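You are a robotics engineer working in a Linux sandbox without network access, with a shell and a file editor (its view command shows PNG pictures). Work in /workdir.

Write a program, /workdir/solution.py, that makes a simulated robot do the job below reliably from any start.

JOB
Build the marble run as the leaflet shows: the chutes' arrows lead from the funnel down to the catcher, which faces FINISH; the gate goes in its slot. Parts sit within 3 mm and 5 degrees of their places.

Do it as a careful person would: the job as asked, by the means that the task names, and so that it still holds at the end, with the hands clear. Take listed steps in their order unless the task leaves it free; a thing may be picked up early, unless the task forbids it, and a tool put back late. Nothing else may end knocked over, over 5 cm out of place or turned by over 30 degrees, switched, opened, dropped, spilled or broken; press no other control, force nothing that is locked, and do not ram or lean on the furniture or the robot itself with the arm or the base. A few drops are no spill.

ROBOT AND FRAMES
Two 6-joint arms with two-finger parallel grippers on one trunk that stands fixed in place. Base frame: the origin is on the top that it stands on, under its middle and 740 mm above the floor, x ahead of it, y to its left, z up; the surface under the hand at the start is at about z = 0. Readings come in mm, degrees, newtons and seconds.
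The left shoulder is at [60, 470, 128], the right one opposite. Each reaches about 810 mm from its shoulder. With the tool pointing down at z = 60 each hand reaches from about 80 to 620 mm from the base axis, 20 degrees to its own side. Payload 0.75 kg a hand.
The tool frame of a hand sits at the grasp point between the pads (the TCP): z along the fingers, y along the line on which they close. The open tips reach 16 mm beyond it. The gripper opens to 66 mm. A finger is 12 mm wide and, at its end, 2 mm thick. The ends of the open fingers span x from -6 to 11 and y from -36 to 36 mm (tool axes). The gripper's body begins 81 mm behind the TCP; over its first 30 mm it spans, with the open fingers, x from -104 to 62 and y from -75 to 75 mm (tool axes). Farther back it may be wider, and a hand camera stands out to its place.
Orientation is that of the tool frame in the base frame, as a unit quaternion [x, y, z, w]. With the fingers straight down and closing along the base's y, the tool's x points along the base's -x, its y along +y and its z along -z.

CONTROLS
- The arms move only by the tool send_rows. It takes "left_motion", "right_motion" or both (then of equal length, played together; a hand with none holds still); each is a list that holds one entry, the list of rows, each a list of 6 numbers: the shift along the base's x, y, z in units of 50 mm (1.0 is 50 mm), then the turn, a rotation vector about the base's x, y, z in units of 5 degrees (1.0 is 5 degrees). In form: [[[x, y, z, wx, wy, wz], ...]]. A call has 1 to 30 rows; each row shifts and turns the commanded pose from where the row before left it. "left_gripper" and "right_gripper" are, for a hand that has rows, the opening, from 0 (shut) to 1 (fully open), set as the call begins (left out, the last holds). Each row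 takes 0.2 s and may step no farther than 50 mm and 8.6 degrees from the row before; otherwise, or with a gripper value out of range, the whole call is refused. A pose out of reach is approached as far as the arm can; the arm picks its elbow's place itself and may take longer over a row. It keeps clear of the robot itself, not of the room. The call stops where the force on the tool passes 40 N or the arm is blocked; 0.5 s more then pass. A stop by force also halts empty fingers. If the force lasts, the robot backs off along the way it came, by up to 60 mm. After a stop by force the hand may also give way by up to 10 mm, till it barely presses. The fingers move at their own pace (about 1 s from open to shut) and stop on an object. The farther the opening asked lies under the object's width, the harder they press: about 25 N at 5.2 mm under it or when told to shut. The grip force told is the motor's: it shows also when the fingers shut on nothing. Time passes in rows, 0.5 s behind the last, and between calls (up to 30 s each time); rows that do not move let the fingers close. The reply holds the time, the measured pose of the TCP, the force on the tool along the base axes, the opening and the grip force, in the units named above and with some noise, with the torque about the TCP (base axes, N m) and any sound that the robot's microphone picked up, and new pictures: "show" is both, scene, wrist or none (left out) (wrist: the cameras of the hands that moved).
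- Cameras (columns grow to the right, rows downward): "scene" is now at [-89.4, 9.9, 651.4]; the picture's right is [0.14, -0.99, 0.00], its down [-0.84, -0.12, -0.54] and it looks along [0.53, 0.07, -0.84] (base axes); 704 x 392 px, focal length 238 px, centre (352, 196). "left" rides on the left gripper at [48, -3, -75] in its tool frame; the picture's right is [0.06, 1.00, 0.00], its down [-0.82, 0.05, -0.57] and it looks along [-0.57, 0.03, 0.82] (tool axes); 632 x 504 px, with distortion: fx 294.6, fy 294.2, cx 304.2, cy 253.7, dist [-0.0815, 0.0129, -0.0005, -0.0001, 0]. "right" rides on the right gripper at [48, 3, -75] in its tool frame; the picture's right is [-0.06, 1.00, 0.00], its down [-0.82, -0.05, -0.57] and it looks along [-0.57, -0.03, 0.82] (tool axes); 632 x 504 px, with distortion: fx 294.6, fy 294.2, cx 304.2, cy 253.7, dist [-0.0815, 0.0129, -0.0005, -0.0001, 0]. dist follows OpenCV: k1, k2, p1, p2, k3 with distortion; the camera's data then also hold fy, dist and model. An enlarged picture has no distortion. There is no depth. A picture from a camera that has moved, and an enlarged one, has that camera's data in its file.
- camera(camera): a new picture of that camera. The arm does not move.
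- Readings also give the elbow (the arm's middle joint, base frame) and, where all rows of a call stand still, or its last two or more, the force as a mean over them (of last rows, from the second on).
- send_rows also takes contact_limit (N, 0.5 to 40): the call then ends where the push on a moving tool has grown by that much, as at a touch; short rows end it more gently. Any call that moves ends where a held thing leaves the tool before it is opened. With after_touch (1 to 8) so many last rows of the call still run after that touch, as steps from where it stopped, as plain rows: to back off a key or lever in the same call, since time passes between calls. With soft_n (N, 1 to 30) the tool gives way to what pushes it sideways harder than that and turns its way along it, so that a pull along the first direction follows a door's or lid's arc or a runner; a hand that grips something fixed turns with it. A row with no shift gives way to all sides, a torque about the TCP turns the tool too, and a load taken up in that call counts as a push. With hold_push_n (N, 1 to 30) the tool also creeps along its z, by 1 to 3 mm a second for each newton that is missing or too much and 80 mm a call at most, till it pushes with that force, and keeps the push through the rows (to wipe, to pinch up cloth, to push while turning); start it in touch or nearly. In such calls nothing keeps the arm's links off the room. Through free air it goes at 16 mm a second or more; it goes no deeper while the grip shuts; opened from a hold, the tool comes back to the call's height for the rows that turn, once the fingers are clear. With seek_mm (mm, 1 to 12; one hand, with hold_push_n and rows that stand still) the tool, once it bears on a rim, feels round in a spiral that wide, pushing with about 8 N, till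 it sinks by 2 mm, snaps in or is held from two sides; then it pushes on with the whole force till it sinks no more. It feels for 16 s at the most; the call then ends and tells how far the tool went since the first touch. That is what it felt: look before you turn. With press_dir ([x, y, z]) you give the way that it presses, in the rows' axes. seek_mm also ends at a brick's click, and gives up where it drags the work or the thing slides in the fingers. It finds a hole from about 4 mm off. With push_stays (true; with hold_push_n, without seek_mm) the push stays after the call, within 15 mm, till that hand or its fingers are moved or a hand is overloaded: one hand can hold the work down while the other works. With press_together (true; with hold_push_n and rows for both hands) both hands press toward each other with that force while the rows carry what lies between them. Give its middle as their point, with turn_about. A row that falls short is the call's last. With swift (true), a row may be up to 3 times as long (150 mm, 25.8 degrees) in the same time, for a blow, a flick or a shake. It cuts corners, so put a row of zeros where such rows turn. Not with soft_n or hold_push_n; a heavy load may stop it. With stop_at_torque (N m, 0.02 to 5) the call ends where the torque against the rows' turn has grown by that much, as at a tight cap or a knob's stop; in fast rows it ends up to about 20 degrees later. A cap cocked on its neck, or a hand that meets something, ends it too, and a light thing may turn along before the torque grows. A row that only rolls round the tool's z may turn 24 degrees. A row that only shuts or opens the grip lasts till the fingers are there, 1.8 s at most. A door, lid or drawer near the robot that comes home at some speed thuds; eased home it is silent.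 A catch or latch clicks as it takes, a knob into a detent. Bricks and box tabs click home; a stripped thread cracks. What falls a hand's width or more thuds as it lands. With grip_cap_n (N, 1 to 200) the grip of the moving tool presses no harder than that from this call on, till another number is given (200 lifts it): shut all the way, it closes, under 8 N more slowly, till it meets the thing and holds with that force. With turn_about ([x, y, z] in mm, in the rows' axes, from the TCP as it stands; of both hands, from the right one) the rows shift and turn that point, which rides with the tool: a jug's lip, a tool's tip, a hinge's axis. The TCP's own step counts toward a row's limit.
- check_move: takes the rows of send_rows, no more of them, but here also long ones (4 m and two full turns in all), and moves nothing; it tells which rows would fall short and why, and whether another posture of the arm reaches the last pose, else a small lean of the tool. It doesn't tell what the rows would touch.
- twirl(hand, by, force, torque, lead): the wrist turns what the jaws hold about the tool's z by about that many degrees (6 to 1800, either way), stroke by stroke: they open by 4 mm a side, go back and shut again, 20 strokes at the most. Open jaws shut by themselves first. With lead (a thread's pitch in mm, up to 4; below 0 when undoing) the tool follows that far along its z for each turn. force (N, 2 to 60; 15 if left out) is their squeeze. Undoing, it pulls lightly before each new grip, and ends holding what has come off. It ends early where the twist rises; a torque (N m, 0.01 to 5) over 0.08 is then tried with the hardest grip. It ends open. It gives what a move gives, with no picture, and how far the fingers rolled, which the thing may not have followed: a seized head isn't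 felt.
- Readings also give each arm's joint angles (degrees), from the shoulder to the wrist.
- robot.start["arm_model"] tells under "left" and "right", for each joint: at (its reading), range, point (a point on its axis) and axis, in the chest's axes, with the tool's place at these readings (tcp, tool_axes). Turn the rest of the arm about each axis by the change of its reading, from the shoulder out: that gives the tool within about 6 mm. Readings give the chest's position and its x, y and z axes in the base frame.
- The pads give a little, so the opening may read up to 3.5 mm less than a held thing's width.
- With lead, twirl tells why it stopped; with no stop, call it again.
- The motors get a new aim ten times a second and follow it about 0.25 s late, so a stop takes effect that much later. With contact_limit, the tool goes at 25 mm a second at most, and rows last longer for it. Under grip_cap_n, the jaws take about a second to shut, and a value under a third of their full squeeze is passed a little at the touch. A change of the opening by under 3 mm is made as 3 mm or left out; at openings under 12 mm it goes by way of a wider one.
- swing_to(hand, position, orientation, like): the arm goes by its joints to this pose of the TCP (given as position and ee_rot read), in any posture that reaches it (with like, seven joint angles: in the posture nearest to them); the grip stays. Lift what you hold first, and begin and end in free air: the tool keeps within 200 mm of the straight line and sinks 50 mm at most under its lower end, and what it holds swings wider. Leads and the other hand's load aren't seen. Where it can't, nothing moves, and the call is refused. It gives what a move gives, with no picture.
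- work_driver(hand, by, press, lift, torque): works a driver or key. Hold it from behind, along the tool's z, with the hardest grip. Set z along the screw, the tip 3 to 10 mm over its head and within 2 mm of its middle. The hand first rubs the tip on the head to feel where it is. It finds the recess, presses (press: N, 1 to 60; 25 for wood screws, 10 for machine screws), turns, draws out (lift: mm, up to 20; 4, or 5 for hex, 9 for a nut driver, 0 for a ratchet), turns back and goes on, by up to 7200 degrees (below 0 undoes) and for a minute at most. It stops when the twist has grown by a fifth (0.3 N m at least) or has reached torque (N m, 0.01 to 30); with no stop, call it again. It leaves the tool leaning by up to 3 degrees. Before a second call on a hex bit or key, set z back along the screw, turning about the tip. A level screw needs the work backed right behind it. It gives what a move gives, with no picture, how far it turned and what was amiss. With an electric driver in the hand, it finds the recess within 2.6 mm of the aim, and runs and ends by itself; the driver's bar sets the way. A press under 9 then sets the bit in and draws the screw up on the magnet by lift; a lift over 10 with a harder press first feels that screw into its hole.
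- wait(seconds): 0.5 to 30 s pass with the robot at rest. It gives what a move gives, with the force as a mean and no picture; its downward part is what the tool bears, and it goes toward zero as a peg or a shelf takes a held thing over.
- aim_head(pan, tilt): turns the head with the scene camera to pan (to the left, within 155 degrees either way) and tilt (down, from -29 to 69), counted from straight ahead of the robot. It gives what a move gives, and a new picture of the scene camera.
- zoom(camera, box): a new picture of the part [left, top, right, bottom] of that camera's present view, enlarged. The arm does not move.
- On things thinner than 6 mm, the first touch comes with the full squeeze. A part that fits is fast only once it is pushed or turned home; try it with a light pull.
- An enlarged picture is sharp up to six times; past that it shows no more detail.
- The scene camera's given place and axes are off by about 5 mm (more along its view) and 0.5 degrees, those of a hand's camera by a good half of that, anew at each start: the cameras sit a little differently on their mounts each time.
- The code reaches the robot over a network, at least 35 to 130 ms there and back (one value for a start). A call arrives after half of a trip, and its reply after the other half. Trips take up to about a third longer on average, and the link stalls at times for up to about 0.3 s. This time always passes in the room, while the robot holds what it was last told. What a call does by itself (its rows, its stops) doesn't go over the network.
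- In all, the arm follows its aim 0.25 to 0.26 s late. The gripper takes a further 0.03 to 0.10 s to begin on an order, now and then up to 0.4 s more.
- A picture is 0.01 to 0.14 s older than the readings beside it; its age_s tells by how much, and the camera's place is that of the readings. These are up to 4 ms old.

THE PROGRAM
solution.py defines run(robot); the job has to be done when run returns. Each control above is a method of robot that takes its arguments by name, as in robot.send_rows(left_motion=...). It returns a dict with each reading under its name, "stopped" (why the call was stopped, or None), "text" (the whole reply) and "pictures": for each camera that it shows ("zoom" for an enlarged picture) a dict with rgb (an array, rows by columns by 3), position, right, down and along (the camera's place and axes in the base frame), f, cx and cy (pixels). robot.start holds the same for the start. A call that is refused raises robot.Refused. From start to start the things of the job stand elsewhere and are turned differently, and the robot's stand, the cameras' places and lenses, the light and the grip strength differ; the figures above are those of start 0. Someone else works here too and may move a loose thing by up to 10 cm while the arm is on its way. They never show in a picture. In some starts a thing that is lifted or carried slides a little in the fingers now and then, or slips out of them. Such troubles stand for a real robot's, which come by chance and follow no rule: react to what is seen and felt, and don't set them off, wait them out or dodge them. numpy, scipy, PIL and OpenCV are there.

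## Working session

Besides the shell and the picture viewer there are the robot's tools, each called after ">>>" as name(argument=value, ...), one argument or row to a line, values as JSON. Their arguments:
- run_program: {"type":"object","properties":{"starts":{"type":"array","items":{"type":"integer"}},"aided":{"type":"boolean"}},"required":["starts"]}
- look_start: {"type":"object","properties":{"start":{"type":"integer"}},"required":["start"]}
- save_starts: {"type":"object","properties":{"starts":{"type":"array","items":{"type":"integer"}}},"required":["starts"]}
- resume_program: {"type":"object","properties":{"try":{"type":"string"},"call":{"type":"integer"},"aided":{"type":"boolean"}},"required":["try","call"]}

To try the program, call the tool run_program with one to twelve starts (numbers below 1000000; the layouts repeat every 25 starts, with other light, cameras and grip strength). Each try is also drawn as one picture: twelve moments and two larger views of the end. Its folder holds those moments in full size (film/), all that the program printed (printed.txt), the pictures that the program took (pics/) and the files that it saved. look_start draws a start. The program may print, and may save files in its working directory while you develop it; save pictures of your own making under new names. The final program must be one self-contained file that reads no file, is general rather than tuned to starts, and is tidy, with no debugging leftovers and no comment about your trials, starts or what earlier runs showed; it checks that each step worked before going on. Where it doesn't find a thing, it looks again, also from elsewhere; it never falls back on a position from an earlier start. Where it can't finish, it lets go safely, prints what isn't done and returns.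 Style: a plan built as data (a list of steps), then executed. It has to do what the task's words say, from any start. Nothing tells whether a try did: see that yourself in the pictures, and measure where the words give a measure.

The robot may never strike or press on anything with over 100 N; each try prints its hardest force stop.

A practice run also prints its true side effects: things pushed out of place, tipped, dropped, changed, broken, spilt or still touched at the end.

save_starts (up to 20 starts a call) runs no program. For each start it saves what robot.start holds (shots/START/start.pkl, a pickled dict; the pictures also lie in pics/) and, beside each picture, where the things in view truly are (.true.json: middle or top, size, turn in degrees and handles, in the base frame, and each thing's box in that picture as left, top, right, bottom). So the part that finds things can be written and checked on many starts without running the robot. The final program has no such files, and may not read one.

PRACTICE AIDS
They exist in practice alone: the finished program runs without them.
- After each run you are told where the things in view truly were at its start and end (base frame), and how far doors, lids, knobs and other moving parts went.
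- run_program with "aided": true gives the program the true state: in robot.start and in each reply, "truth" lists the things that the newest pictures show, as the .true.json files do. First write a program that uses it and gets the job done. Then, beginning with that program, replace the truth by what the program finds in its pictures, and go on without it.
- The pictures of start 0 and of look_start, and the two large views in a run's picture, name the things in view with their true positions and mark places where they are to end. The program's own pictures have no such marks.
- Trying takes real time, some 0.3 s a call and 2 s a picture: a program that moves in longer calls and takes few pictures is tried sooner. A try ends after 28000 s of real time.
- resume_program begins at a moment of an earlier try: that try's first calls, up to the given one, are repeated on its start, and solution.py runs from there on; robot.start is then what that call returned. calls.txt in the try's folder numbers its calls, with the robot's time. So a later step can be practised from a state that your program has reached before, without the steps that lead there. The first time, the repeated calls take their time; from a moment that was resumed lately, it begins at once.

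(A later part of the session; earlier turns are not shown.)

View /workdir/runs/035_start400/film.png

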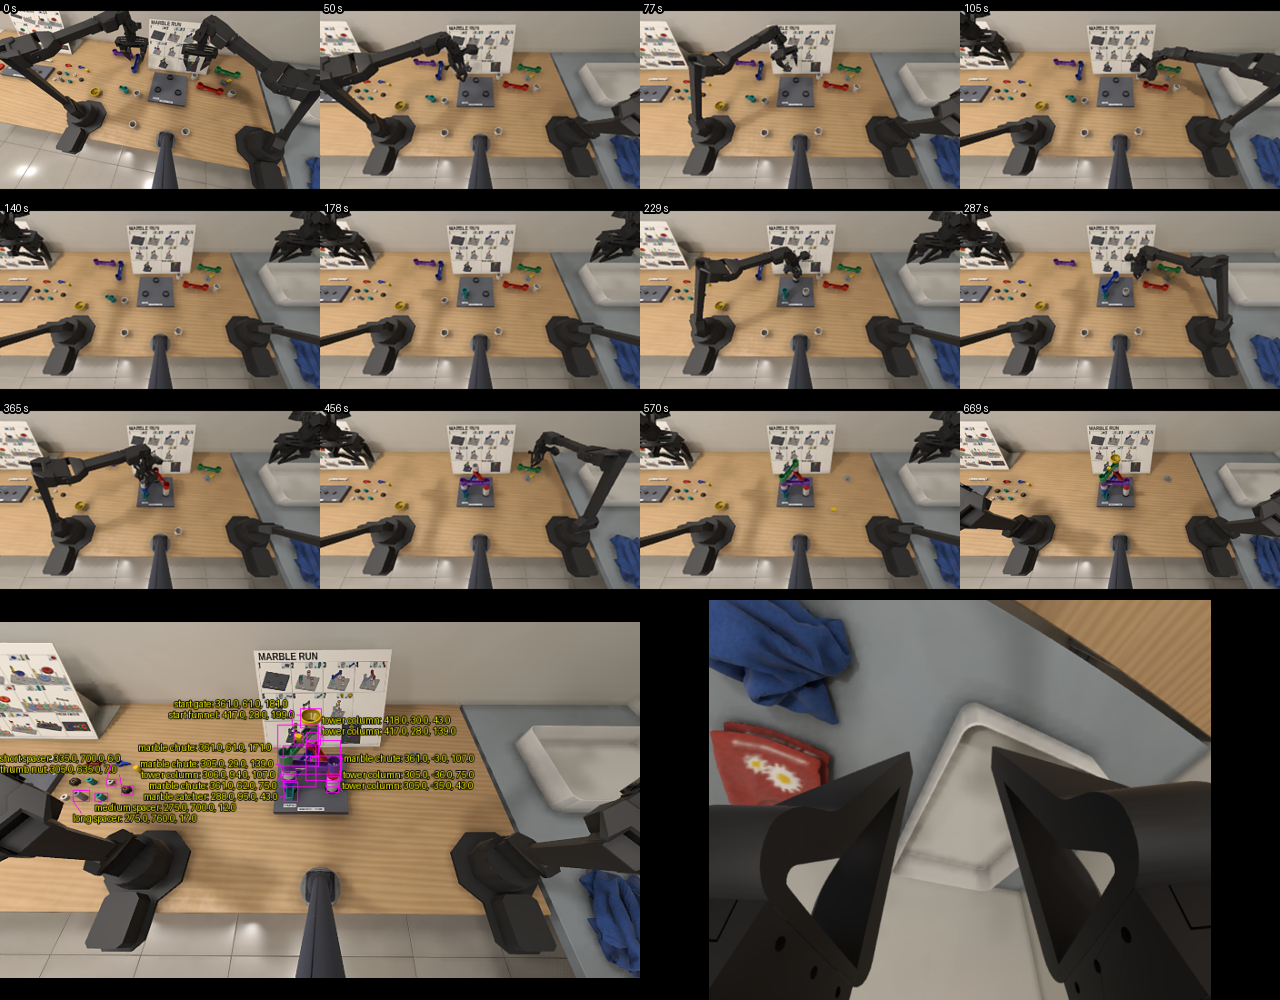

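>>> run_program(
  starts=[406,407,408,409,410,411,412],
)

```text
start 406: the program ran to its end; ended at 627 s after 243 calls; force stops 0; side effects: none; picture: runs/036_start406/film.png
truly, at the start (base frame, mm): tower column middle [364.0, -241.0, 20.0], turned 40.0 degrees; tower column middle [204.0, -187.0, 20.0], turned -75.0 degrees; tower column middle [263.0, -449.0, 20.0], turned 85.0 degrees; tower column middle [292.0, -137.0, 20.0], turned -20.0 degrees; tower column middle [96.0, 191.0, 20.0], turned 133.0 degrees; marble chute middle [322.0, 289.0, 20.0], turned 179.0 degrees; marble chute middle [149.0, -288.0, 20.0], turned 24.0 degrees; marble chute middle [381.0, 438.0, 20.0], turned -96.0 degrees; marble chute middle [404.0, -500.0, 20.0], turned -155.0 degrees; marble catcher middle [235.0, 459.0, 20.0], turned -119.0 degrees; start funnel middle [541.0, 449.0, 16.0], turned 79.0 degrees; start gate middle [503.0, -192.0, 7.0], turned 178.0 degrees; marble run board middle [335.0, 30.0, 16.0], turned -90.0 degrees; marble run leaflet middle [587.0, 168.0, 133.0], turned -86.0 degrees; gate rest middle [355.0, -395.0, 8.0], turned -90.0 degrees
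truly, at the end (base frame, mm): tower column middle [305.0, -35.0, 43.0], turned 55.0 degrees; tower column middle [418.0, 30.0, 43.0], turned 134.0 degrees; tower column middle [418.0, 30.0, 139.0], turned -20.0 degrees; tower column middle [306.0, -35.0, 75.0], turned -21.0 degrees; tower column middle [306.0, 95.0, 107.0], turned 163.0 degrees; marble chute middle [362.0, 63.0, 75.0], turned 150.0 degrees; marble chute middle [362.0, -2.0, 107.0], turned 30.0 degrees; marble chute middle [306.0, 30.0, 139.0], turned -90.0 degrees; marble chute middle [362.0, 63.0, 171.0], turned 150.0 degrees; marble catcher middle [288.0, 95.0, 43.0], turned -180.0 degrees; start funnel middle [418.0, 30.0, 199.0], turned 123.0 degrees; start gate middle [363.0, 63.0, 181.0], turned -30.0 degrees; medium spacer middle [275.0, 700.0, 12.0], turned -90.0 degrees; long spacer middle [275.0, 760.0, 17.0], turned -90.0 degrees; thumb nut middle [305.0, 635.0, 7.0], turned -90.0 degrees; short spacer middle [335.0, 700.0, 6.0], turned -90.0 degrees
The marble run is built.

start 407: the program ran to its end; ended at 604 s after 232 calls; force stops 0; side effects: none; picture: runs/036_start407/film.png
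truly, at the start (base frame, mm): tower column middle [188.0, -333.0, 20.0], turned 131.0 degrees; tower column middle [124.0, -583.0, 20.0], turned -169.0 degrees; tower column middle [344.0, -523.0, 20.0], turned -14.0 degrees; tower column middle [543.0, 107.0, 20.0], turned -78.0 degrees; tower column middle [429.0, 228.0, 20.0], turned -168.0 degrees; marble chute middle [179.0, 189.0, 20.0], turned -122.0 degrees; marble chute middle [377.0, -377.0, 20.0], turned 161.0 degrees; marble chute middle [356.0, 119.0, 20.0], turned -153.0 degrees; marble chute middle [487.0, -541.0, 20.0], turned 70.0 degrees; marble catcher middle [106.0, -41.0, 20.0], turned -42.0 degrees; start funnel middle [437.0, 5.0, 16.0], turned 31.0 degrees; start gate middle [247.0, -422.0, 7.0], turned -27.0 degrees; crank handle middle [385.0, 425.0, 13.0], turned -90.0 degrees; output pointer middle [415.0, 493.0, 5.0], turned -90.0 degrees; short spacer middle [335.0, 500.0, 6.0], turned -90.0 degrees; thumb nut middle [305.0, 435.0, 7.0], turned -90.0 degrees
truly, at the end (base frame, mm): tower column middle [305.0, -235.0, 43.0], turned 102.0 degrees; tower column middle [305.0, -235.0, 75.0], turned -65.0 degrees; tower column middle [418.0, -170.0, 43.0], turned 30.0 degrees; tower column middle [305.0, -105.0, 107.0], turned -124.0 degrees; tower column middle [418.0, -170.0, 139.0], turned 100.0 degrees; marble chute middle [361.0, -137.0, 75.0], turned 150.0 degrees; marble chute middle [361.0, -202.0, 107.0], turned 30.0 degrees; marble chute middle [305.0, -170.0, 139.0], turned -90.0 degrees; marble chute middle [361.0, -137.0, 171.0], turned 150.0 degrees; marble catcher middle [288.0, -105.0, 43.0], turned -180.0 degrees; start funnel middle [417.0, -170.0, 199.0], turned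 -179.0 degrees; start gate middle [361.0, -138.0, 181.0], turned 150.0 degrees; short spacer middle [275.0, 620.0, 6.0], turned -90.0 degrees; long spacer middle [275.0, 560.0, 17.0], turned -90.0 degrees; thumb nut middle [335.0, 620.0, 7.0], turned -90.0 degrees; gate rest middle [355.0, -595.0, 8.0], turned -90.0 degrees
The marble run is built.

start 408: the program ran to its end; ended at 643 s after 248 calls; force stops 0; side effects: none; picture: runs/036_start408/film.png
truly, at the start (base frame, mm): tower column middle [518.0, -271.0, 20.0], turned 142.0 degrees; tower column middle [276.0, -247.0, 20.0], turned 173.0 degrees; tower column middle [519.0, -362.0, 20.0], turned -169.0 degrees; tower column middle [159.0, 74.0, 20.0], turned -95.0 degrees; tower column middle [438.0, 492.0, 20.0], turned -162.0 degrees; marble chute middle [401.0, 185.0, 20.0], turned 178.0 degrees; marble chute middle [274.0, -172.0, 20.0], turned 5.0 degrees; marble chute middle [524.0, 329.0, 20.0], turned 92.0 degrees; marble chute middle [417.0, -228.0, 20.0], turned 83.0 degrees; marble catcher middle [413.0, 346.0, 20.0], turned 67.0 degrees; start funnel middle [267.0, 324.0, 16.0], turned 171.0 degrees; start gate middle [148.0, -296.0, 7.0], turned -69.0 degrees; marble run board middle [335.0, 30.0, 16.0], turned -90.0 degrees; gate rest middle [355.0, -395.0, 8.0], turned -90.0 degrees; marble run leaflet middle [624.0, 14.0, 133.0], turned -88.0 degrees
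truly, at the end (base frame, mm): tower column middle [418.0, 30.0, 43.0], turned 23.0 degrees; tower column middle [305.0, -35.0, 75.0], turned -173.0 degrees; tower column middle [305.0, -35.0, 43.0], turned -124.0 degrees; tower column middle [417.0, 30.0, 139.0], turned 70.0 degrees; tower column middle [305.0, 95.0, 107.0], turned 153.0 degrees; marble chute middle [361.0, 63.0, 75.0], turned 150.0 degrees; marble chute middle [361.0, -2.0, 107.0], turned 30.0 degrees; marble chute middle [305.0, 30.0, 139.0], turned -90.0 degrees; marble chute middle [361.0, 63.0, 171.0], turned 150.0 degrees; marble catcher middle [288.0, 95.0, 43.0], turned -180.0 degrees; start funnel middle [417.0, 30.0, 199.0], turned -69.0 degrees; start gate middle [361.0, 62.0, 181.0], turned -30.0 degrees; medium spacer middle [275.0, 700.0, 12.0], turned -90.0 degrees; long spacer middle [275.0, 760.0, 17.0], turned -90.0 degrees; thumb nut middle [305.0, 635.0, 7.0], turned -90.0 degrees; short spacer middle [335.0, 700.0, 6.0], turned -90.0 degrees
The marble run is built.

start 409: the program ran to its end; ended at 661 s after 255 calls; force stops 0; side effects: none; picture: runs/036_start409/film.png
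truly, at the start (base frame, mm): tower column middle [259.0, -210.0, 20.0], turned 50.0 degrees; tower column middle [450.0, -422.0, 20.0], turned 59.0 degrees; tower column middle [340.0, -537.0, 20.0], turned 89.0 degrees; tower column middle [307.0, 228.0, 20.0], turned -107.0 degrees; tower column middle [124.0, 67.0, 20.0], turned -55.0 degrees; marble chute middle [257.0, 374.0, 20.0], turned 4.0 degrees; marble chute middle [77.0, -283.0, 20.0], turned -132.0 degrees; marble chute middle [416.0, 305.0, 20.0], turned -88.0 degrees; marble chute middle [440.0, -225.0, 20.0], turned 62.0 degrees; marble catcher middle [192.0, 270.0, 20.0], turned 70.0 degrees; start funnel middle [471.0, 516.0, 16.0], turned -74.0 degrees; start gate middle [289.0, -140.0, 7.0], turned -171.0 degrees; marble run board middle [335.0, 30.0, 16.0], turned -90.0 degrees; marble run leaflet middle [629.0, 30.0, 133.0], turned -90.0 degrees; gate rest middle [355.0, -395.0, 8.0], turned -90.0 degrees
truly, at the end (base frame, mm): tower column middle [305.0, -35.0, 43.0], turned 50.0 degrees; tower column middle [418.0, 30.0, 139.0], turned -12.0 degrees; tower column middle [305.0, -35.0, 75.0], turned 104.0 degrees; tower column middle [418.0, 30.0, 43.0], turned 131.0 degrees; tower column middle [305.0, 95.0, 107.0], turned -40.0 degrees; marble chute middle [361.0, 62.0, 75.0], turned 150.0 degrees; marble chute middle [361.0, -3.0, 107.0], turned 30.0 degrees; marble chute middle [305.0, 30.0, 139.0], turned -90.0 degrees; marble chute middle [361.0, 63.0, 171.0], turned 150.0 degrees; marble catcher middle [288.0, 95.0, 43.0], turned 180.0 degrees; start funnel middle [417.0, 31.0, 199.0], turned 90.0 degrees; start gate middle [360.0, 63.0, 181.0], turned -30.0 degrees; medium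 spacer middle [275.0, 700.0, 12.0], turned -90.0 degrees; long spacer middle [275.0, 760.0, 17.0], turned -90.0 degrees; thumb nut middle [305.0, 635.0, 7.0], turned -90.0 degrees; short spacer middle [335.0, 700.0, 6.0], turned -90.0 degrees
The marble run is built.

start 410: the program ran to its end; ended at 657 s after 263 calls; force stops 0; side effects: none; picture: runs/036_start410/film.png
truly, at the start (base frame, mm): tower column middle [284.0, -152.0, 20.0], turned -28.0 degrees; tower column middle [494.0, -387.0, 20.0], turned 114.0 degrees; tower column middle [305.0, -233.0, 20.0], turned 84.0 degrees; tower column middle [362.0, 433.0, 20.0], turned 34.0 degrees; tower column middle [224.0, 427.0, 20.0], turned -155.0 degrees; marble chute middle [139.0, 198.0, 20.0], turned -84.0 degrees; marble chute middle [414.0, -217.0, 20.0], turned 83.0 degrees; marble chute middle [275.0, 296.0, 20.0], turned -108.0 degrees; marble chute middle [244.0, -334.0, 20.0], turned 177.0 degrees; marble catcher middle [568.0, 401.0, 20.0], turned -55.0 degrees; start funnel middle [399.0, 511.0, 16.0], turned 21.0 degrees; start gate middle [78.0, -104.0, 7.0], turned 112.0 degrees; marble run board middle [335.0, 30.0, 16.0], turned -90.0 degrees; marble run leaflet middle [582.0, 40.0, 133.0], turned -92.0 degrees; crank handle middle [385.0, 625.0, 13.0], turned -90.0 degrees; gate rest middle [355.0, -395.0, 8.0], turned -90.0 degrees
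truly, at the end (base frame, mm): tower column middle [306.0, -35.0, 75.0], turned -28.0 degrees; tower column middle [419.0, 31.0, 139.0], turned 24.0 degrees; tower column middle [305.0, -35.0, 43.0], turned 98.0 degrees; tower column middle [306.0, 95.0, 107.0], turned -10.0 degrees; marble chute middle [362.0, 63.0, 75.0], turned 150.0 degrees; marble chute middle [362.0, -2.0, 107.0], turned 30.0 degrees; marble chute middle [306.0, 30.0, 139.0], turned -90.0 degrees; marble chute middle [362.0, 63.0, 171.0], turned 150.0 degrees; marble catcher middle [288.0, 95.0, 43.0], turned 180.0 degrees; start funnel middle [418.0, 31.0, 199.0], turned -174.0 degrees; start gate middle [362.0, 62.0, 181.0], turned -30.0 degrees; medium spacer middle [275.0, 700.0, 12.0], turned -90.0 degrees; long spacer middle [275.0, 760.0, 17.0], turned -90.0 degrees; thumb nut middle [305.0, 635.0, 7.0], turned -90.0 degrees; short spacer middle [335.0, 700.0, 6.0], turned -90.0 degrees; medium spacer middle [335.0, 760.0, 12.0], turned -90.0 degrees
The marble run is built.

start 411: the program ran to its end; ended at 593 s after 225 calls; force stops 0; side effects: none; picture: runs/036_start411/film.png
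truly, at the start (base frame, mm): tower column middle [395.0, -220.0, 20.0], turned 3.0 degrees; tower column middle [208.0, -285.0, 20.0], turned -59.0 degrees; tower column middle [500.0, -489.0, 20.0], turned -39.0 degrees; tower column middle [197.0, 103.0, 20.0], turned 157.0 degrees; tower column middle [260.0, 121.0, 20.0], turned -11.0 degrees; marble chute middle [145.0, 291.0, 20.0], turned 4.0 degrees; marble chute middle [244.0, -467.0, 20.0], turned -76.0 degrees; marble chute middle [444.0, 184.0, 20.0], turned 30.0 degrees; marble chute middle [407.0, -354.0, 20.0], turned -59.0 degrees; marble catcher middle [242.0, 403.0, 20.0], turned 147.0 degrees; start funnel middle [361.0, 365.0, 16.0], turned -149.0 degrees; start gate middle [301.0, -280.0, 7.0], turned -171.0 degrees; marble run board middle [335.0, -70.0, 16.0], turned -90.0 degrees; marble run leaflet middle [601.0, -115.0, 133.0], turned -95.0 degrees; gate rest middle [355.0, -495.0, 8.0], turned -90.0 degrees
truly, at the end (base frame, mm): tower column middle [305.0, -135.0, 43.0], turned -26.0 degrees; tower column middle [305.0, -135.0, 75.0], turned 6.0 degrees; tower column middle [418.0, -70.0, 139.0], turned 128.0 degrees; tower column middle [305.0, -5.0, 107.0], turned 64.0 degrees; marble chute middle [361.0, -37.0, 75.0], turned 150.0 degrees; marble chute middle [361.0, -103.0, 107.0], turned 30.0 degrees; marble chute middle [305.0, -70.0, 139.0], turned -90.0 degrees; marble chute middle [362.0, -37.0, 171.0], turned 150.0 degrees; marble catcher middle [288.0, -5.0, 43.0], turned -180.0 degrees; start funnel middle [418.0, -70.0, 199.0], turned 2.0 degrees; start gate middle [362.0, -38.0, 181.0], turned -30.0 degrees; long spacer middle [275.0, 660.0, 17.0], turned -90.0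 degrees; medium spacer middle [275.0, 600.0, 12.0], turned -90.0 degrees; short spacer middle [275.0, 720.0, 6.0], turned -90.0 degrees; medium spacer middle [335.0, 660.0, 12.0], turned -90.0 degrees; thumb nut middle [335.0, 720.0, 7.0], turned -90.0 degrees
The marble run is built.

start 412: the program ran to its end; ended at 579 s after 218 calls; force stops 0; side effects: none; picture: runs/036_start412/film.png
truly, at the start (base frame, mm): tower column middle [247.0, -378.0, 20.0], turned 146.0 degrees; tower column middle [107.0, -123.0, 20.0], turned -125.0 degrees; tower column middle [332.0, -230.0, 20.0], turned 80.0 degrees; tower column middle [127.0, 325.0, 20.0], turned 161.0 degrees; tower column middle [334.0, 169.0, 20.0], turned 104.0 degrees; marble chute middle [316.0, 92.0, 20.0], turned 179.0 degrees; marble chute middle [343.0, -359.0, 20.0], turned -96.0 degrees; marble chute middle [540.0, 200.0, 20.0], turned -5.0 degrees; marble chute middle [437.0, -319.0, 20.0], turned 88.0 degrees; marble catcher middle [327.0, 419.0, 20.0], turned 17.0 degrees; start funnel middle [295.0, 250.0, 16.0], turned -101.0 degrees; start gate middle [593.0, -441.0, 7.0], turned -71.0 degrees; marble run board middle [335.0, -70.0, 16.0], turned -90.0 degrees; marble run leaflet middle [616.0, -81.0, 133.0], turned -93.0 degrees; gate rest middle [355.0, -495.0, 8.0], turned -90.0 degrees; crank handle middle [385.0, 525.0, 13.0], turned -90.0 degrees
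truly, at the end (base frame, mm): tower column middle [305.0, -135.0, 43.0], turned 161.0 degrees; tower column middle [418.0, -70.0, 139.0], turned 85.0 degrees; tower column middle [305.0, -135.0, 75.0], turned 66.0 degrees; tower column middle [306.0, -5.0, 107.0], turned -95.0 degrees; marble chute middle [362.0, -38.0, 75.0], turned 150.0 degrees; marble chute middle [361.0, -103.0, 107.0], turned 30.0 degrees; marble chute middle [305.0, -70.0, 139.0], turned -90.0 degrees; marble chute middle [362.0, -38.0, 171.0], turned 150.0 degrees; marble catcher middle [288.0, -5.0, 43.0], turned 180.0 degrees; start funnel middle [418.0, -70.0, 199.0], turned 49.0 degrees; start gate middle [361.0, -38.0, 181.0], turned -30.0 degrees; long spacer middle [275.0, 660.0, 17.0], turned -90.0 degrees; medium spacer middle [275.0, 600.0, 12.0], turned -90.0 degrees; short spacer middle [275.0, 720.0, 6.0], turned -90.0 degrees; medium spacer middle [335.0, 660.0, 12.0], turned -90.0 degrees; thumb nut middle [335.0, 720.0, 7.0], turned -90.0 degrees
The marble run is built.
```

>>> run_program(
  starts=[413,414,415,416,417,418],
)

```text
start 413: the program ran to its end; ended at 634 s after 221 calls; force stops 0; side effects: none; picture: runs/037_start413/film.png
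truly, at the start (base frame, mm): tower column middle [87.0, -183.0, 20.0], turned -88.0 degrees; tower column middle [-41.0, -388.0, 20.0], turned 157.0 degrees; tower column middle [88.0, -258.0, 20.0], turned -126.0 degrees; tower column middle [371.0, 233.0, 20.0], turned -140.0 degrees; tower column middle [-89.0, 160.0, 20.0], turned 108.0 degrees; marble chute middle [118.0, 220.0, 20.0], turned -113.0 degrees; marble chute middle [187.0, -296.0, 20.0], turned 94.0 degrees; marble chute middle [280.0, 205.0, 20.0], turned -88.0 degrees; marble chute middle [340.0, -377.0, 20.0], turned -31.0 degrees; marble catcher middle [136.0, 349.0, 20.0], turned -174.0 degrees; start funnel middle [310.0, 444.0, 16.0], turned -31.0 degrees; start gate middle [261.0, -225.0, 7.0], turned -15.0 degrees; gate rest middle [205.0, -445.0, 8.0], turned -90.0 degrees; marble run leaflet middle [454.0, -74.0, 133.0], turned -82.0 degrees; marble run board middle [185.0, -20.0, 16.0], turned -90.0 degrees; crank handle middle [235.0, 575.0, 13.0], turned -90.0 degrees
truly, at the end (base frame, mm): tower column middle [268.0, -20.0, 43.0], turned -119.0 degrees; tower column middle [268.0, -20.0, 139.0], turned 52.0 degrees; tower column middle [155.0, -85.0, 43.0], turned -140.0 degrees; tower column middle [155.0, -85.0, 75.0], turned -110.0 degrees; tower column middle [155.0, 45.0, 107.0], turned 153.0 degrees; marble chute middle [211.0, 13.0, 75.0], turned 150.0 degrees; marble chute middle [211.0, -52.0, 107.0], turned 30.0 degrees; marble chute middle [155.0, -20.0, 139.0], turned -90.0 degrees; marble chute middle [211.0, 13.0, 171.0], turned 150.0 degrees; marble catcher middle [138.0, 45.0, 43.0], turned -180.0 degrees; start funnel middle [267.0, -20.0, 199.0], turned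 59.0 degrees; start gate middle [211.0, 13.0, 181.0], turned 150.0 degrees; long spacer middle [125.0, 710.0, 17.0], turned -90.0 degrees; medium spacer middle [125.0, 650.0, 12.0], turned -90.0 degrees; medium spacer middle [185.0, 710.0, 12.0], turned -90.0 degrees; short spacer middle [185.0, 650.0, 6.0], turned -90.0 degrees
The marble run is built.

start 414: the program ran to its end; ended at 621 s after 241 calls; force stops 0; side effects: none; picture: runs/037_start414/film.png
truly, at the start (base frame, mm): tower column middle [296.0, -256.0, 20.0], turned 81.0 degrees; tower column middle [455.0, -200.0, 20.0], turned 14.0 degrees; tower column middle [208.0, -126.0, 20.0], turned -79.0 degrees; tower column middle [259.0, 451.0, 20.0], turned -94.0 degrees; tower column middle [413.0, 287.0, 20.0], turned -76.0 degrees; marble chute middle [183.0, 257.0, 20.0], turned 167.0 degrees; marble chute middle [71.0, -273.0, 20.0], turned 113.0 degrees; marble chute middle [401.0, 398.0, 20.0], turned 149.0 degrees; marble chute middle [387.0, -142.0, 20.0], turned 98.0 degrees; marble catcher middle [235.0, 564.0, 20.0], turned -159.0 degrees; start funnel middle [402.0, 541.0, 16.0], turned 103.0 degrees; start gate middle [379.0, -375.0, 7.0], turned 31.0 degrees; marble run board middle [285.0, 80.0, 16.0], turned -90.0 degrees; marble run leaflet middle [574.0, 72.0, 133.0], turned -88.0 degrees; gate rest middle [305.0, -345.0, 8.0], turned -90.0 degrees
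truly, at the end (base frame, mm): tower column middle [368.0, 80.0, 139.0], turned -68.0 degrees; tower column middle [255.0, 15.0, 43.0], turned 90.0 degrees; tower column middle [255.0, 15.0, 75.0], turned -79.0 degrees; tower column middle [256.0, 145.0, 107.0], turned -140.0 degrees; tower column middle [368.0, 80.0, 43.0], turned -93.0 degrees; marble chute middle [312.0, 113.0, 75.0], turned 150.0 degrees; marble chute middle [312.0, 47.0, 107.0], turned 30.0 degrees; marble chute middle [255.0, 80.0, 139.0], turned -90.0 degrees; marble chute middle [312.0, 112.0, 171.0], turned 150.0 degrees; marble catcher middle [238.0, 145.0, 43.0], turned 180.0 degrees; start funnel middle [368.0, 80.0, 199.0], turned 43.0 degrees; start gate middle [311.0, 113.0, 181.0], turned -30.0 degrees; medium spacer middle [225.0, 750.0, 12.0], turned -90.0 degrees; thumb nut middle [255.0, 685.0, 7.0], turned -90.0 degrees; long spacer middle [225.0, 810.0, 17.0], turned -90.0 degrees; short spacer middle [285.0, 750.0, 6.0], turned -90.0 degrees
The marble run is built.

start 415: the program ran to its end; ended at 634 s after 248 calls; force stops 0; side effects: none; picture: runs/037_start415/film.png
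truly, at the start (base frame, mm): tower column middle [133.0, 33.0, 20.0], turned 171.0 degrees; tower column middle [209.0, -287.0, 20.0], turned -117.0 degrees; tower column middle [230.0, 430.0, 20.0], turned 48.0 degrees; tower column middle [272.0, 161.0, 20.0], turned 128.0 degrees; marble chute middle [386.0, 259.0, 20.0], turned 14.0 degrees; marble chute middle [222.0, -203.0, 20.0], turned 178.0 degrees; marble chute middle [540.0, 422.0, 20.0], turned -42.0 degrees; marble chute middle [434.0, -250.0, 20.0], turned 84.0 degrees; marble catcher middle [151.0, 288.0, 20.0], turned -129.0 degrees; start funnel middle [406.0, 145.0, 16.0], turned -174.0 degrees; start gate middle [276.0, -272.0, 7.0], turned -173.0 degrees; marble run board middle [335.0, -20.0, 16.0], turned -90.0 degrees; crank handle middle [385.0, 575.0, 13.0], turned -90.0 degrees; thumb nut middle [305.0, 585.0, 7.0], turned -90.0 degrees; marble run leaflet middle [612.0, -54.0, 133.0], turned -95.0 degrees; short spacer middle [335.0, 650.0, 6.0], turned -90.0 degrees
truly, at the end (base frame, mm): tower column middle [418.0, -21.0, 139.0], turned 50.0 degrees; tower column middle [305.0, -85.0, 75.0], turned 0.0 degrees; tower column middle [305.0, -85.0, 43.0], turned -117.0 degrees; tower column middle [305.0, 45.0, 107.0], turned -30.0 degrees; tower column middle [418.0, -20.0, 43.0], turned -22.0 degrees; marble chute middle [361.0, 12.0, 75.0], turned 150.0 degrees; marble chute middle [361.0, -53.0, 107.0], turned 30.0 degrees; marble chute middle [305.0, -20.0, 139.0], turned -90.0 degrees; marble chute middle [361.0, 12.0, 171.0], turned 150.0 degrees; marble catcher middle [288.0, 45.0, 43.0], turned 180.0 degrees; start funnel middle [417.0, -21.0, 199.0], turned -129.0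 degrees; start gate middle [361.0, 12.0, 181.0], turned -30.0 degrees; long spacer middle [275.0, 710.0, 17.0], turned -90.0 degrees; medium spacer middle [275.0, 650.0, 12.0], turned -90.0 degrees; short spacer middle [275.0, 770.0, 6.0], turned -90.0 degrees; thumb nut middle [305.0, 585.0, 7.0], turned -90.0 degrees
The marble run is built.

start 416: the program ran to its end; ended at 556 s after 218 calls; force stops 0; side effects: none; picture: runs/037_start416/film.png
truly, at the start (base frame, mm): tower column middle [174.0, -377.0, 20.0], turned -138.0 degrees; tower column middle [355.0, -381.0, 20.0], turned 113.0 degrees; tower column middle [397.0, -277.0, 20.0], turned 4.0 degrees; tower column middle [352.0, 287.0, 20.0], turned 77.0 degrees; tower column middle [375.0, 187.0, 20.0], turned 97.0 degrees; marble chute middle [274.0, 165.0, 20.0], turned 59.0 degrees; marble chute middle [262.0, -357.0, 20.0], turned 97.0 degrees; marble chute middle [475.0, 311.0, 20.0], turned -95.0 degrees; marble chute middle [406.0, -553.0, 20.0], turned 77.0 degrees; marble catcher middle [111.0, 256.0, 20.0], turned -78.0 degrees; start funnel middle [233.0, 328.0, 16.0], turned -153.0 degrees; start gate middle [166.0, -307.0, 7.0], turned -121.0 degrees; marble run board middle [285.0, -70.0, 16.0], turned -90.0 degrees; marble run leaflet middle [567.0, -80.0, 133.0], turned -94.0 degrees; gate rest middle [305.0, -495.0, 8.0], turned -90.0 degrees
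truly, at the end (base frame, mm): tower column middle [256.0, -135.0, 75.0], turned -123.0 degrees; tower column middle [368.0, -70.0, 139.0], turned 158.0 degrees; tower column middle [255.0, -135.0, 43.0], turned 35.0 degrees; tower column middle [255.0, -5.0, 107.0], turned 48.0 degrees; tower column middle [368.0, -70.0, 43.0], turned -142.0 degrees; marble chute middle [311.0, -37.0, 75.0], turned 150.0 degrees; marble chute middle [312.0, -102.0, 107.0], turned 30.0 degrees; marble chute middle [255.0, -70.0, 139.0], turned -90.0 degrees; marble chute middle [312.0, -37.0, 171.0], turned 150.0 degrees; marble catcher middle [238.0, -5.0, 43.0], turned -180.0 degrees; start funnel middle [368.0, -69.0, 199.0], turned -32.0 degrees; start gate middle [312.0, -38.0, 181.0], turned -29.0 degrees; long spacer middle [225.0, 660.0, 17.0], turned -90.0 degrees; medium spacer middle [225.0, 600.0, 12.0], turned -90.0 degrees; short spacer middle [225.0, 720.0, 6.0], turned -90.0 degrees; medium spacer middle [285.0, 660.0, 12.0], turned -90.0 degrees
The marble run is built.

start 417: the program ran to its end; ended at 638 s after 248 calls; force stops 0; side effects: none; picture: runs/037_start417/film.png
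truly, at the start (base frame, mm): tower column middle [122.0, -217.0, 20.0], turned -179.0 degrees; tower column middle [243.0, -313.0, 20.0], turned 118.0 degrees; tower column middle [510.0, -470.0, 20.0], turned -43.0 degrees; tower column middle [540.0, 398.0, 20.0], turned -176.0 degrees; tower column middle [135.0, 303.0, 20.0], turned 89.0 degrees; marble chute middle [339.0, 217.0, 20.0], turned -88.0 degrees; marble chute middle [342.0, -296.0, 20.0], turned 60.0 degrees; marble chute middle [424.0, 267.0, 20.0], turned -80.0 degrees; marble chute middle [471.0, -338.0, 20.0], turned -90.0 degrees; marble catcher middle [269.0, 355.0, 20.0], turned -85.0 degrees; start funnel middle [207.0, 238.0, 16.0], turned 84.0 degrees; start gate middle [385.0, -171.0, 7.0], turned 120.0 degrees; marble run board middle [335.0, -20.0, 16.0], turned -90.0 degrees; marble run leaflet middle [628.0, -36.0, 133.0], turned -91.0 degrees; gate rest middle [355.0, -445.0, 8.0], turned -90.0 degrees
truly, at the end (base frame, mm): tower column middle [305.0, -85.0, 75.0], turned 167.0 degrees; tower column middle [418.0, -20.0, 139.0], turned -90.0 degrees; tower column middle [305.0, -85.0, 43.0], turned 17.0 degrees; tower column middle [305.0, 45.0, 107.0], turned 133.0 degrees; marble chute middle [361.0, 13.0, 75.0], turned 150.0 degrees; marble chute middle [361.0, -52.0, 107.0], turned 30.0 degrees; marble chute middle [305.0, -20.0, 139.0], turned -90.0 degrees; marble chute middle [361.0, 13.0, 171.0], turned 150.0 degrees; marble catcher middle [288.0, 45.0, 43.0], turned -180.0 degrees; start funnel middle [418.0, -20.0, 199.0], turned -156.0 degrees; start gate middle [361.0, 13.0, 181.0], turned -30.0 degrees; long spacer middle [275.0, 710.0, 17.0], turned -90.0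 degrees; medium spacer middle [275.0, 650.0, 12.0], turned -90.0 degrees; short spacer middle [275.0, 770.0, 6.0], turned -90.0 degrees; thumb nut middle [305.0, 585.0, 7.0], turned -90.0 degrees; medium spacer middle [335.0, 710.0, 12.0], turned -90.0 degrees
The marble run is built.

start 418: the program ran to its end; ended at 635 s after 252 calls; force stops 0; side effects: none; picture: runs/037_start418/film.png
truly, at the start (base frame, mm): tower column middle [485.0, 2.0, 20.0], turned -94.0 degrees; tower column middle [134.0, -286.0, 20.0], turned -83.0 degrees; tower column middle [490.0, -56.0, 20.0], turned 87.0 degrees; tower column middle [155.0, 197.0, 20.0], turned -76.0 degrees; tower column middle [381.0, 220.0, 20.0], turned 82.0 degrees; marble chute middle [247.0, 301.0, 20.0], turned -86.0 degrees; marble chute middle [533.0, -293.0, 20.0], turned -74.0 degrees; marble chute middle [456.0, 319.0, 20.0], turned 79.0 degrees; marble chute middle [377.0, -200.0, 20.0], turned 125.0 degrees; marble catcher middle [347.0, 424.0, 20.0], turned -79.0 degrees; start funnel middle [477.0, 473.0, 16.0], turned -91.0 degrees; start gate middle [257.0, -412.0, 7.0], turned -60.0 degrees; marble run board middle [335.0, 30.0, 16.0], turned -90.0 degrees; marble run leaflet middle [632.0, 34.0, 133.0], turned -90.0 degrees; crank handle middle [385.0, 625.0, 13.0], turned -90.0 degrees; thumb nut middle [305.0, 635.0, 7.0], turned -90.0 degrees
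truly, at the end (base frame, mm): tower column middle [418.0, 30.0, 139.0], turned -94.0 degrees; tower column middle [305.0, -35.0, 43.0], turned -98.0 degrees; tower column middle [305.0, 95.0, 107.0], turned -60.0 degrees; tower column middle [305.0, -35.0, 75.0], turned -53.0 degrees; marble chute middle [361.0, 63.0, 75.0], turned 150.0 degrees; marble chute middle [361.0, -2.0, 107.0], turned 30.0 degrees; marble chute middle [305.0, 30.0, 139.0], turned -90.0 degrees; marble chute middle [362.0, 63.0, 171.0], turned 150.0 degrees; marble catcher middle [288.0, 95.0, 43.0], turned -180.0 degrees; start funnel middle [418.0, 31.0, 199.0], turned 74.0 degrees; start gate middle [361.0, 63.0, 181.0], turned -30.0 degrees; medium spacer middle [275.0, 700.0, 12.0], turned -90.0 degrees; long spacer middle [275.0, 760.0, 17.0], turned -90.0 degrees; thumb nut middle [305.0, 635.0, 7.0], turned -90.0 degrees; short spacer middle [335.0, 700.0, 6.0], turned -90.0 degrees; medium spacer middle [335.0, 760.0, 12.0], turned -90.0 degrees
The marble run is built.
```

>>> run_program(
  starts=[419,420,421,422,423,424],
)

```text
start 419: the program ran to its end; ended at 670 s after 259 calls; force stops 0; side effects: none; picture: runs/038_start419/film.png
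truly, at the start (base frame, mm): tower column middle [87.0, -138.0, 20.0], turned 96.0 degrees; tower column middle [116.0, -244.0, 20.0], turned 121.0 degrees; tower column middle [420.0, -362.0, 20.0], turned 167.0 degrees; tower column middle [365.0, 485.0, 20.0], turned 99.0 degrees; tower column middle [245.0, 208.0, 20.0], turned -27.0 degrees; marble chute middle [306.0, 359.0, 20.0], turned -32.0 degrees; marble chute middle [312.0, -273.0, 20.0], turned 114.0 degrees; marble chute middle [436.0, 308.0, 20.0], turned -87.0 degrees; marble chute middle [424.0, -197.0, 20.0], turned -96.0 degrees; marble catcher middle [363.0, 238.0, 20.0], turned -66.0 degrees; start funnel middle [140.0, 116.0, 16.0], turned 51.0 degrees; start gate middle [495.0, -120.0, 7.0], turned 54.0 degrees; marble run board middle [335.0, 30.0, 16.0], turned -90.0 degrees; marble run leaflet middle [629.0, 30.0, 133.0], turned -90.0 degrees; crank handle middle [385.0, 625.0, 13.0], turned -90.0 degrees; thumb nut middle [305.0, 635.0, 7.0], turned -90.0 degrees
truly, at the end (base frame, mm): tower column middle [417.0, 30.0, 139.0], turned 141.0 degrees; tower column middle [305.0, -35.0, 75.0], turned 107.0 degrees; tower column middle [305.0, -35.0, 43.0], turned -147.0 degrees; tower column middle [305.0, 95.0, 107.0], turned 39.0 degrees; tower column middle [418.0, 30.0, 43.0], turned 94.0 degrees; marble chute middle [361.0, 62.0, 75.0], turned 150.0 degrees; marble chute middle [361.0, -3.0, 107.0], turned 30.0 degrees; marble chute middle [305.0, 30.0, 139.0], turned -90.0 degrees; marble chute middle [361.0, 62.0, 171.0], turned 150.0 degrees; marble catcher middle [288.0, 95.0, 43.0], turned 180.0 degrees; start funnel middle [418.0, 30.0, 199.0], turned -143.0 degrees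; start gate middle [361.0, 62.0, 181.0], turned -30.0 degrees; medium spacer middle [275.0, 700.0, 12.0], turned -90.0 degrees; long spacer middle [275.0, 760.0, 17.0], turned -90.0 degrees; thumb nut middle [305.0, 635.0, 7.0], turned -90.0 degrees; short spacer middle [335.0, 700.0, 6.0], turned -90.0 degrees
The marble run is built.

start 420: the program ran to its end; ended at 671 s after 254 calls; force stops 0; side effects: none; picture: runs/038_start420/film.png
truly, at the start (base frame, mm): tower column middle [316.0, -234.0, 20.0], turned -74.0 degrees; tower column middle [109.0, -311.0, 20.0], turned -147.0 degrees; tower column middle [182.0, -216.0, 20.0], turned -53.0 degrees; tower column middle [516.0, 225.0, 20.0], turned 82.0 degrees; tower column middle [66.0, 198.0, 20.0], turned 21.0 degrees; marble chute middle [181.0, 290.0, 20.0], turned -19.0 degrees; marble chute middle [4.0, -151.0, 20.0], turned -102.0 degrees; marble chute middle [364.0, 349.0, 20.0], turned -71.0 degrees; marble chute middle [442.0, -422.0, 20.0], turned -146.0 degrees; marble catcher middle [220.0, 384.0, 20.0], turned -7.0 degrees; start funnel middle [252.0, 167.0, 16.0], turned -6.0 degrees; start gate middle [235.0, -386.0, 7.0], turned 71.0 degrees; marble run board middle [285.0, -20.0, 16.0], turned -90.0 degrees; marble run leaflet middle [555.0, -64.0, 133.0], turned -92.0 degrees; gate rest middle [305.0, -445.0, 8.0], turned -90.0 degrees; crank handle middle [335.0, 575.0, 13.0], turned -90.0 degrees
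truly, at the end (base frame, mm): tower column middle [255.0, -85.0, 43.0], turned -58.0 degrees; tower column middle [255.0, -85.0, 75.0], turned -162.0 degrees; tower column middle [368.0, -20.0, 43.0], turned -53.0 degrees; tower column middle [255.0, 44.0, 107.0], turned -38.0 degrees; tower column middle [368.0, -21.0, 139.0], turned -84.0 degrees; marble chute middle [311.0, 12.0, 75.0], turned 150.0 degrees; marble chute middle [311.0, -53.0, 107.0], turned 30.0 degrees; marble chute middle [255.0, -21.0, 139.0], turned -90.0 degrees; marble chute middle [311.0, 12.0, 171.0], turned 150.0 degrees; marble catcher middle [238.0, 45.0, 43.0], turned 180.0 degrees; start funnel middle [367.0, -21.0, 199.0], turned 144.0 degrees; start gate middle [311.0, 12.0, 181.0], turned -30.0 degrees; long spacer middle [225.0, 710.0, 17.0], turned -90.0 degrees; medium spacer middle [225.0, 650.0, 12.0], turned -90.0 degrees; thumb nut middle [255.0, 585.0, 7.0], turned -90.0 degrees; medium spacer middle [285.0, 710.0, 12.0], turned -90.0 degrees
The marble run is built.

start 421: the program ran to its end; ended at 698 s after 296 calls; force stops 0; side effects: none; picture: runs/038_start421/film.png
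truly, at the start (base frame, mm): tower column middle [280.0, -226.0, 20.0], turned -171.0 degrees; tower column middle [448.0, -236.0, 20.0], turned -63.0 degrees; tower column middle [85.0, -337.0, 20.0], turned 128.0 degrees; tower column middle [200.0, 140.0, 20.0], turned 82.0 degrees; tower column middle [130.0, -40.0, 20.0], turned -142.0 degrees; marble chute middle [329.0, 178.0, 20.0], turned -110.0 degrees; marble chute middle [360.0, -289.0, 20.0], turned 99.0 degrees; marble chute middle [548.0, 233.0, 20.0], turned 150.0 degrees; marble chute middle [499.0, -379.0, 20.0], turned 36.0 degrees; marble catcher middle [110.0, 205.0, 20.0], turned 170.0 degrees; start funnel middle [227.0, 345.0, 16.0], turned 100.0 degrees; start gate middle [181.0, -234.0, 7.0], turned -111.0 degrees; marble run board middle [335.0, -70.0, 16.0], turned -90.0 degrees; marble run leaflet middle [629.0, -70.0, 133.0], turned -90.0 degrees; gate rest middle [355.0, -495.0, 8.0], turned -90.0 degrees
truly, at the end (base frame, mm): tower column middle [306.0, -135.0, 43.0], turned 114.0 degrees; tower column middle [305.0, -135.0, 75.0], turned 97.0 degrees; tower column middle [305.0, -5.0, 107.0], turned 97.0 degrees; tower column middle [418.0, -70.0, 139.0], turned 68.0 degrees; marble chute middle [361.0, -37.0, 75.0], turned 150.0 degrees; marble chute middle [362.0, -102.0, 107.0], turned 30.0 degrees; marble chute middle [305.0, -70.0, 139.0], turned -90.0 degrees; marble chute middle [361.0, -37.0, 171.0], turned 150.0 degrees; marble catcher middle [288.0, -5.0, 43.0], turned -180.0 degrees; start funnel middle [417.0, -70.0, 199.0], turned -126.0 degrees; start gate middle [361.0, -37.0, 181.0], turned -30.0 degrees; long spacer middle [275.0, 660.0, 17.0], turned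 -90.0 degrees; medium spacer middle [275.0, 600.0, 12.0], turned -90.0 degrees; short spacer middle [275.0, 720.0, 6.0], turned -90.0 degrees; medium spacer middle [335.0, 660.0, 12.0], turned -90.0 degrees; short spacer middle [335.0, 600.0, 6.0], turned -90.0 degrees
Trouble: the column does not go in
The marble run is built.

start 422: the program ran to its end; ended at 687 s after 279 calls; force stops 0; side effects: none; picture: runs/038_start422/film.png
truly, at the start (base frame, mm): tower column middle [107.0, -162.0, 20.0], turned -81.0 degrees; tower column middle [334.0, -449.0, 20.0], turned 119.0 degrees; tower column middle [478.0, -370.0, 20.0], turned 118.0 degrees; tower column middle [220.0, 196.0, 20.0], turned 134.0 degrees; tower column middle [194.0, 60.0, 20.0], turned -101.0 degrees; marble chute middle [406.0, 342.0, 20.0], turned 176.0 degrees; marble chute middle [404.0, -349.0, 20.0], turned 85.0 degrees; marble chute middle [361.0, 226.0, 20.0], turned -11.0 degrees; marble chute middle [201.0, -329.0, 20.0], turned 7.0 degrees; marble catcher middle [210.0, 314.0, 20.0], turned 3.0 degrees; start funnel middle [386.0, 130.0, 16.0], turned -47.0 degrees; start gate middle [222.0, -442.0, 7.0], turned 33.0 degrees; marble run board middle [335.0, -120.0, 16.0], turned -90.0 degrees; marble run leaflet middle [629.0, -120.0, 133.0], turned -90.0 degrees; crank handle middle [385.0, 475.0, 13.0], turned -90.0 degrees; thumb nut middle [305.0, 485.0, 7.0], turned -90.0 degrees
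truly, at the end (base frame, mm): tower column middle [305.0, -185.0, 75.0], turned -110.0 degrees; tower column middle [305.0, -185.0, 43.0], turned 165.0 degrees; tower column middle [418.0, -120.0, 43.0], turned 177.0 degrees; tower column middle [305.0, -55.0, 107.0], turned -90.0 degrees; tower column middle [418.0, -120.0, 139.0], turned -131.0 degrees; marble chute middle [361.0, -87.0, 75.0], turned 150.0 degrees; marble chute middle [361.0, -152.0, 107.0], turned 30.0 degrees; marble chute middle [305.0, -120.0, 139.0], turned -90.0 degrees; marble chute middle [362.0, -87.0, 171.0], turned 150.0 degrees; marble catcher middle [288.0, -55.0, 43.0], turned -180.0 degrees; start funnel middle [418.0, -120.0, 199.0], turned -87.0 degrees; start gate middle [362.0, -88.0, 181.0], turned -30.0 degrees; long spacer middle [275.0, 610.0, 17.0], turned -90.0 degrees; short spacer middle [275.0, 670.0, 6.0], turned -90.0 degrees; medium spacer middle [275.0, 550.0, 12.0], turned -90.0 degrees; medium spacer middle [335.0, 610.0, 12.0], turned -90.0 degrees
Trouble: the funnel is not where it was
The marble run is built.

start 423: the program ran to its end; ended at 637 s after 264 calls; force stops 0; side effects: none; picture: runs/038_start423/film.png
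truly, at the start (base frame, mm): tower column middle [169.0, -79.0, 20.0], turned -154.0 degrees; tower column middle [270.0, -452.0, 20.0], turned -128.0 degrees; tower column middle [266.0, -138.0, 20.0], turned -24.0 degrees; tower column middle [485.0, 176.0, 20.0], turned 89.0 degrees; tower column middle [475.0, 355.0, 20.0], turned -2.0 degrees; marble chute middle [260.0, 325.0, 20.0], turned 164.0 degrees; marble chute middle [411.0, -229.0, 20.0], turned 85.0 degrees; marble chute middle [403.0, 252.0, 20.0], turned -85.0 degrees; marble chute middle [569.0, -370.0, 20.0], turned -13.0 degrees; marble catcher middle [115.0, 55.0, 20.0], turned -178.0 degrees; start funnel middle [263.0, 467.0, 16.0], turned 37.0 degrees; start gate middle [229.0, -300.0, 7.0], turned 8.0 degrees; marble run board middle [335.0, 30.0, 16.0], turned -90.0 degrees; marble run leaflet middle [629.0, 30.0, 133.0], turned -90.0 degrees; gate rest middle [355.0, -395.0, 8.0], turned -90.0 degrees
truly, at the end (base frame, mm): tower column middle [417.0, 30.0, 139.0], turned 112.0 degrees; tower column middle [305.0, -35.0, 75.0], turned -66.0 degrees; tower column middle [305.0, -35.0, 43.0], turned -23.0 degrees; tower column middle [418.0, 30.0, 43.0], turned 74.0 degrees; tower column middle [305.0, 95.0, 107.0], turned -33.0 degrees; marble chute middle [361.0, 63.0, 75.0], turned 150.0 degrees; marble chute middle [361.0, -2.0, 107.0], turned 30.0 degrees; marble chute middle [305.0, 30.0, 139.0], turned -90.0 degrees; marble chute middle [361.0, 63.0, 171.0], turned 150.0 degrees; marble catcher middle [288.0, 95.0, 43.0], turned -180.0 degrees; start funnel middle [417.0, 30.0, 199.0], turned 128.0 degrees; start gate middle [361.0, 62.0, 181.0], turned -30.0 degrees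; medium spacer middle [275.0, 700.0, 12.0], turned -90.0 degrees; long spacer middle [275.0, 760.0, 17.0], turned -90.0 degrees; thumb nut middle [305.0, 635.0, 7.0], turned -90.0 degrees; short spacer middle [335.0, 700.0, 6.0], turned -90.0 degrees
The marble run is built.

start 424: the program ran to its end; ended at 628 s after 248 calls; force stops 0; side effects: none; picture: runs/038_start424/film.png
truly, at the start (base frame, mm): tower column middle [102.0, -22.0, 20.0], turned -117.0 degrees; tower column middle [133.0, -334.0, 20.0], turned -103.0 degrees; tower column middle [126.0, -138.0, 20.0], turned -135.0 degrees; tower column middle [482.0, 203.0, 20.0], turned -108.0 degrees; tower column middle [343.0, 434.0, 20.0], turned 165.0 degrees; marble chute middle [356.0, 264.0, 20.0], turned 99.0 degrees; marble chute middle [344.0, -245.0, 20.0], turned 113.0 degrees; marble chute middle [255.0, 563.0, 20.0], turned 172.0 degrees; marble chute middle [563.0, -391.0, 20.0], turned -119.0 degrees; marble catcher middle [237.0, 284.0, 20.0], turned -13.0 degrees; start funnel middle [47.0, 266.0, 16.0], turned -81.0 degrees; start gate middle [425.0, -278.0, 7.0], turned 88.0 degrees; marble run board middle [335.0, 30.0, 16.0], turned -90.0 degrees; marble run leaflet middle [629.0, 30.0, 133.0], turned -90.0 degrees; gate rest middle [355.0, -395.0, 8.0], turned -90.0 degrees
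truly, at the end (base frame, mm): tower column middle [305.0, -35.0, 75.0], turned -102.0 degrees; tower column middle [305.0, -35.0, 43.0], turned -118.0 degrees; tower column middle [418.0, 30.0, 43.0], turned -90.0 degrees; tower column middle [305.0, 95.0, 107.0], turned -107.0 degrees; tower column middle [418.0, 30.0, 139.0], turned 0.0 degrees; marble chute middle [361.0, 63.0, 75.0], turned 150.0 degrees; marble chute middle [361.0, -2.0, 107.0], turned 30.0 degrees; marble chute middle [305.0, 30.0, 139.0], turned -90.0 degrees; marble chute middle [361.0, 63.0, 171.0], turned 150.0 degrees; marble catcher middle [288.0, 95.0, 43.0], turned -180.0 degrees; start funnel middle [418.0, 30.0, 199.0], turned -171.0 degrees; start gate middle [361.0, 62.0, 181.0], turned -30.0 degrees; medium spacer middle [275.0, 700.0, 12.0], turned -90.0 degrees; long spacer middle [275.0, 760.0, 17.0], turned -90.0 degrees; thumb nut middle [305.0, 635.0, 7.0], turned -90.0 degrees; short spacer middle [335.0, 700.0, 6.0], turned -90.0 degrees
The marble run is built.
```

```bash
cd /workdir && ls runs/038_start421 && cat runs/038_start421/printed.txt && ls runs/038_start421/pics | wc -l && sed -n 1,3p runs/038_start421/calls.txt | cut -c1-200 && grep -n "aim_head" runs/038_start421/calls.txt runs/038_start422/calls.txt | cut -c1-160; cat show.py | head -50
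```

```text
calls.txt
film
film.png
pics
printed.txt
solution.py
Trouble: the column does not go in
The marble run is built.
398
1 2.1 s send_rows
2 8.6 s send_rows
3 9.8 s send_rows
runs/038_start421/calls.txt:5:5 16.6 s aim_head
runs/038_start421/calls.txt:96:96 264.2 s aim_head
runs/038_start421/calls.txt:280:280 697.1 s aim_head
runs/038_start422/calls.txt:4:4 15.3 s aim_head
runs/038_start422/calls.txt:218:218 602.7 s aim_head
runs/038_start422/calls.txt:263:263 685.9 s aim_head
"""show.py START n1 n2 ... : hand pictures of those calls with the fits drawn; env Z=zoom box half size"""
import sys,os,glob,json,pickle,numpy as np,cv2
from PIL import Image
def open_run(start):
    run=os.path.dirname(sorted(glob.glob(f'runs/*_start{start}/log.pkl'))[-1]) if not os.path.isdir(str(start)) else start
    D=pickle.load(open(run+'/log.pkl','rb'));files={}
    for key,ns in D['pics'].items():
        ps=sorted((p for p in glob.glob(run+f'/pics/*_{key}.png') if not p.split('/')[-1].startswith('000')),key=lambda p:int(p.split('/')[-1].split('_')[0]))
        if len(ps)!=len(ns): print('mismatch',key,len(ps),len(ns))
        files.update(zip(ns,ps))
    return run,D,files
def one(n):
    p=files[n];j=json.load(open(p.replace('.png','.json')));im=np.array(Image.open(p).convert('RGB'))
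    Z=int(os.environ.get('Z',0));k=int(os.environ.get('S',400))/(2*Z) if Z else 0.8
    fs=[f for f in D['fits'] if f['n']==n]
    g=float(os.environ.get('G',.8))
    im=cv2.resize((255*(im/255.)**g).astype(np.uint8),None,fx=k,fy=k,interpolation=cv2.INTER_CUBIC)
    c=np.array([j['cx'],j['cy']])-.5;mid=c
    best={}
    for f in fs:
        if f['match']>=best.get(f['colour'],dict(match=-1))['match']: best[f['colour']]=f
    for f in best.values():
        if f['colour'] and len(f['uv']): mid=(f['uv'].min(0)+f['uv'].max(0))/2+c
        if not os.environ.get('RAW'):
            for q in f['uv']+c: cv2.circle(im,tuple(int(x) for x in np.round((q+.5)*k-.5)),1,(255,0,255) if f['colour'] else (0,255,255),-1)
    if Z: im=cv2.getRectSubPix(im,(int(2*Z*k),)*2,tuple(map(float,mid*k)))
    cv2.putText(im,str(n)+' '+' '.join(f"{f['match']:.2f}" for f in best.values()),(5,18),0,.6,(255,255,255),2);return im
if __name__=='__main__':
    run,D,files=open_run(sys.argv[1])
    ims=[one(int(a)) for a in sys.argv[2:]];cols=min(len(ims),int(os.environ.get('C',3)))
    h=max(i.shape[0] for i in ims);w=max(i.shape[1] for i in ims);M=np.zeros((h*((len(ims)+cols-1)//cols),w*cols,3),np.uint8)
    for k,i in enumerate(ims): M[k//cols*h:k//cols*h+i.shape[0],k%cols*w:k%cols*w+i.shape[1]]=i
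    Image.fromarray(M).save('pics/m1.png')
```

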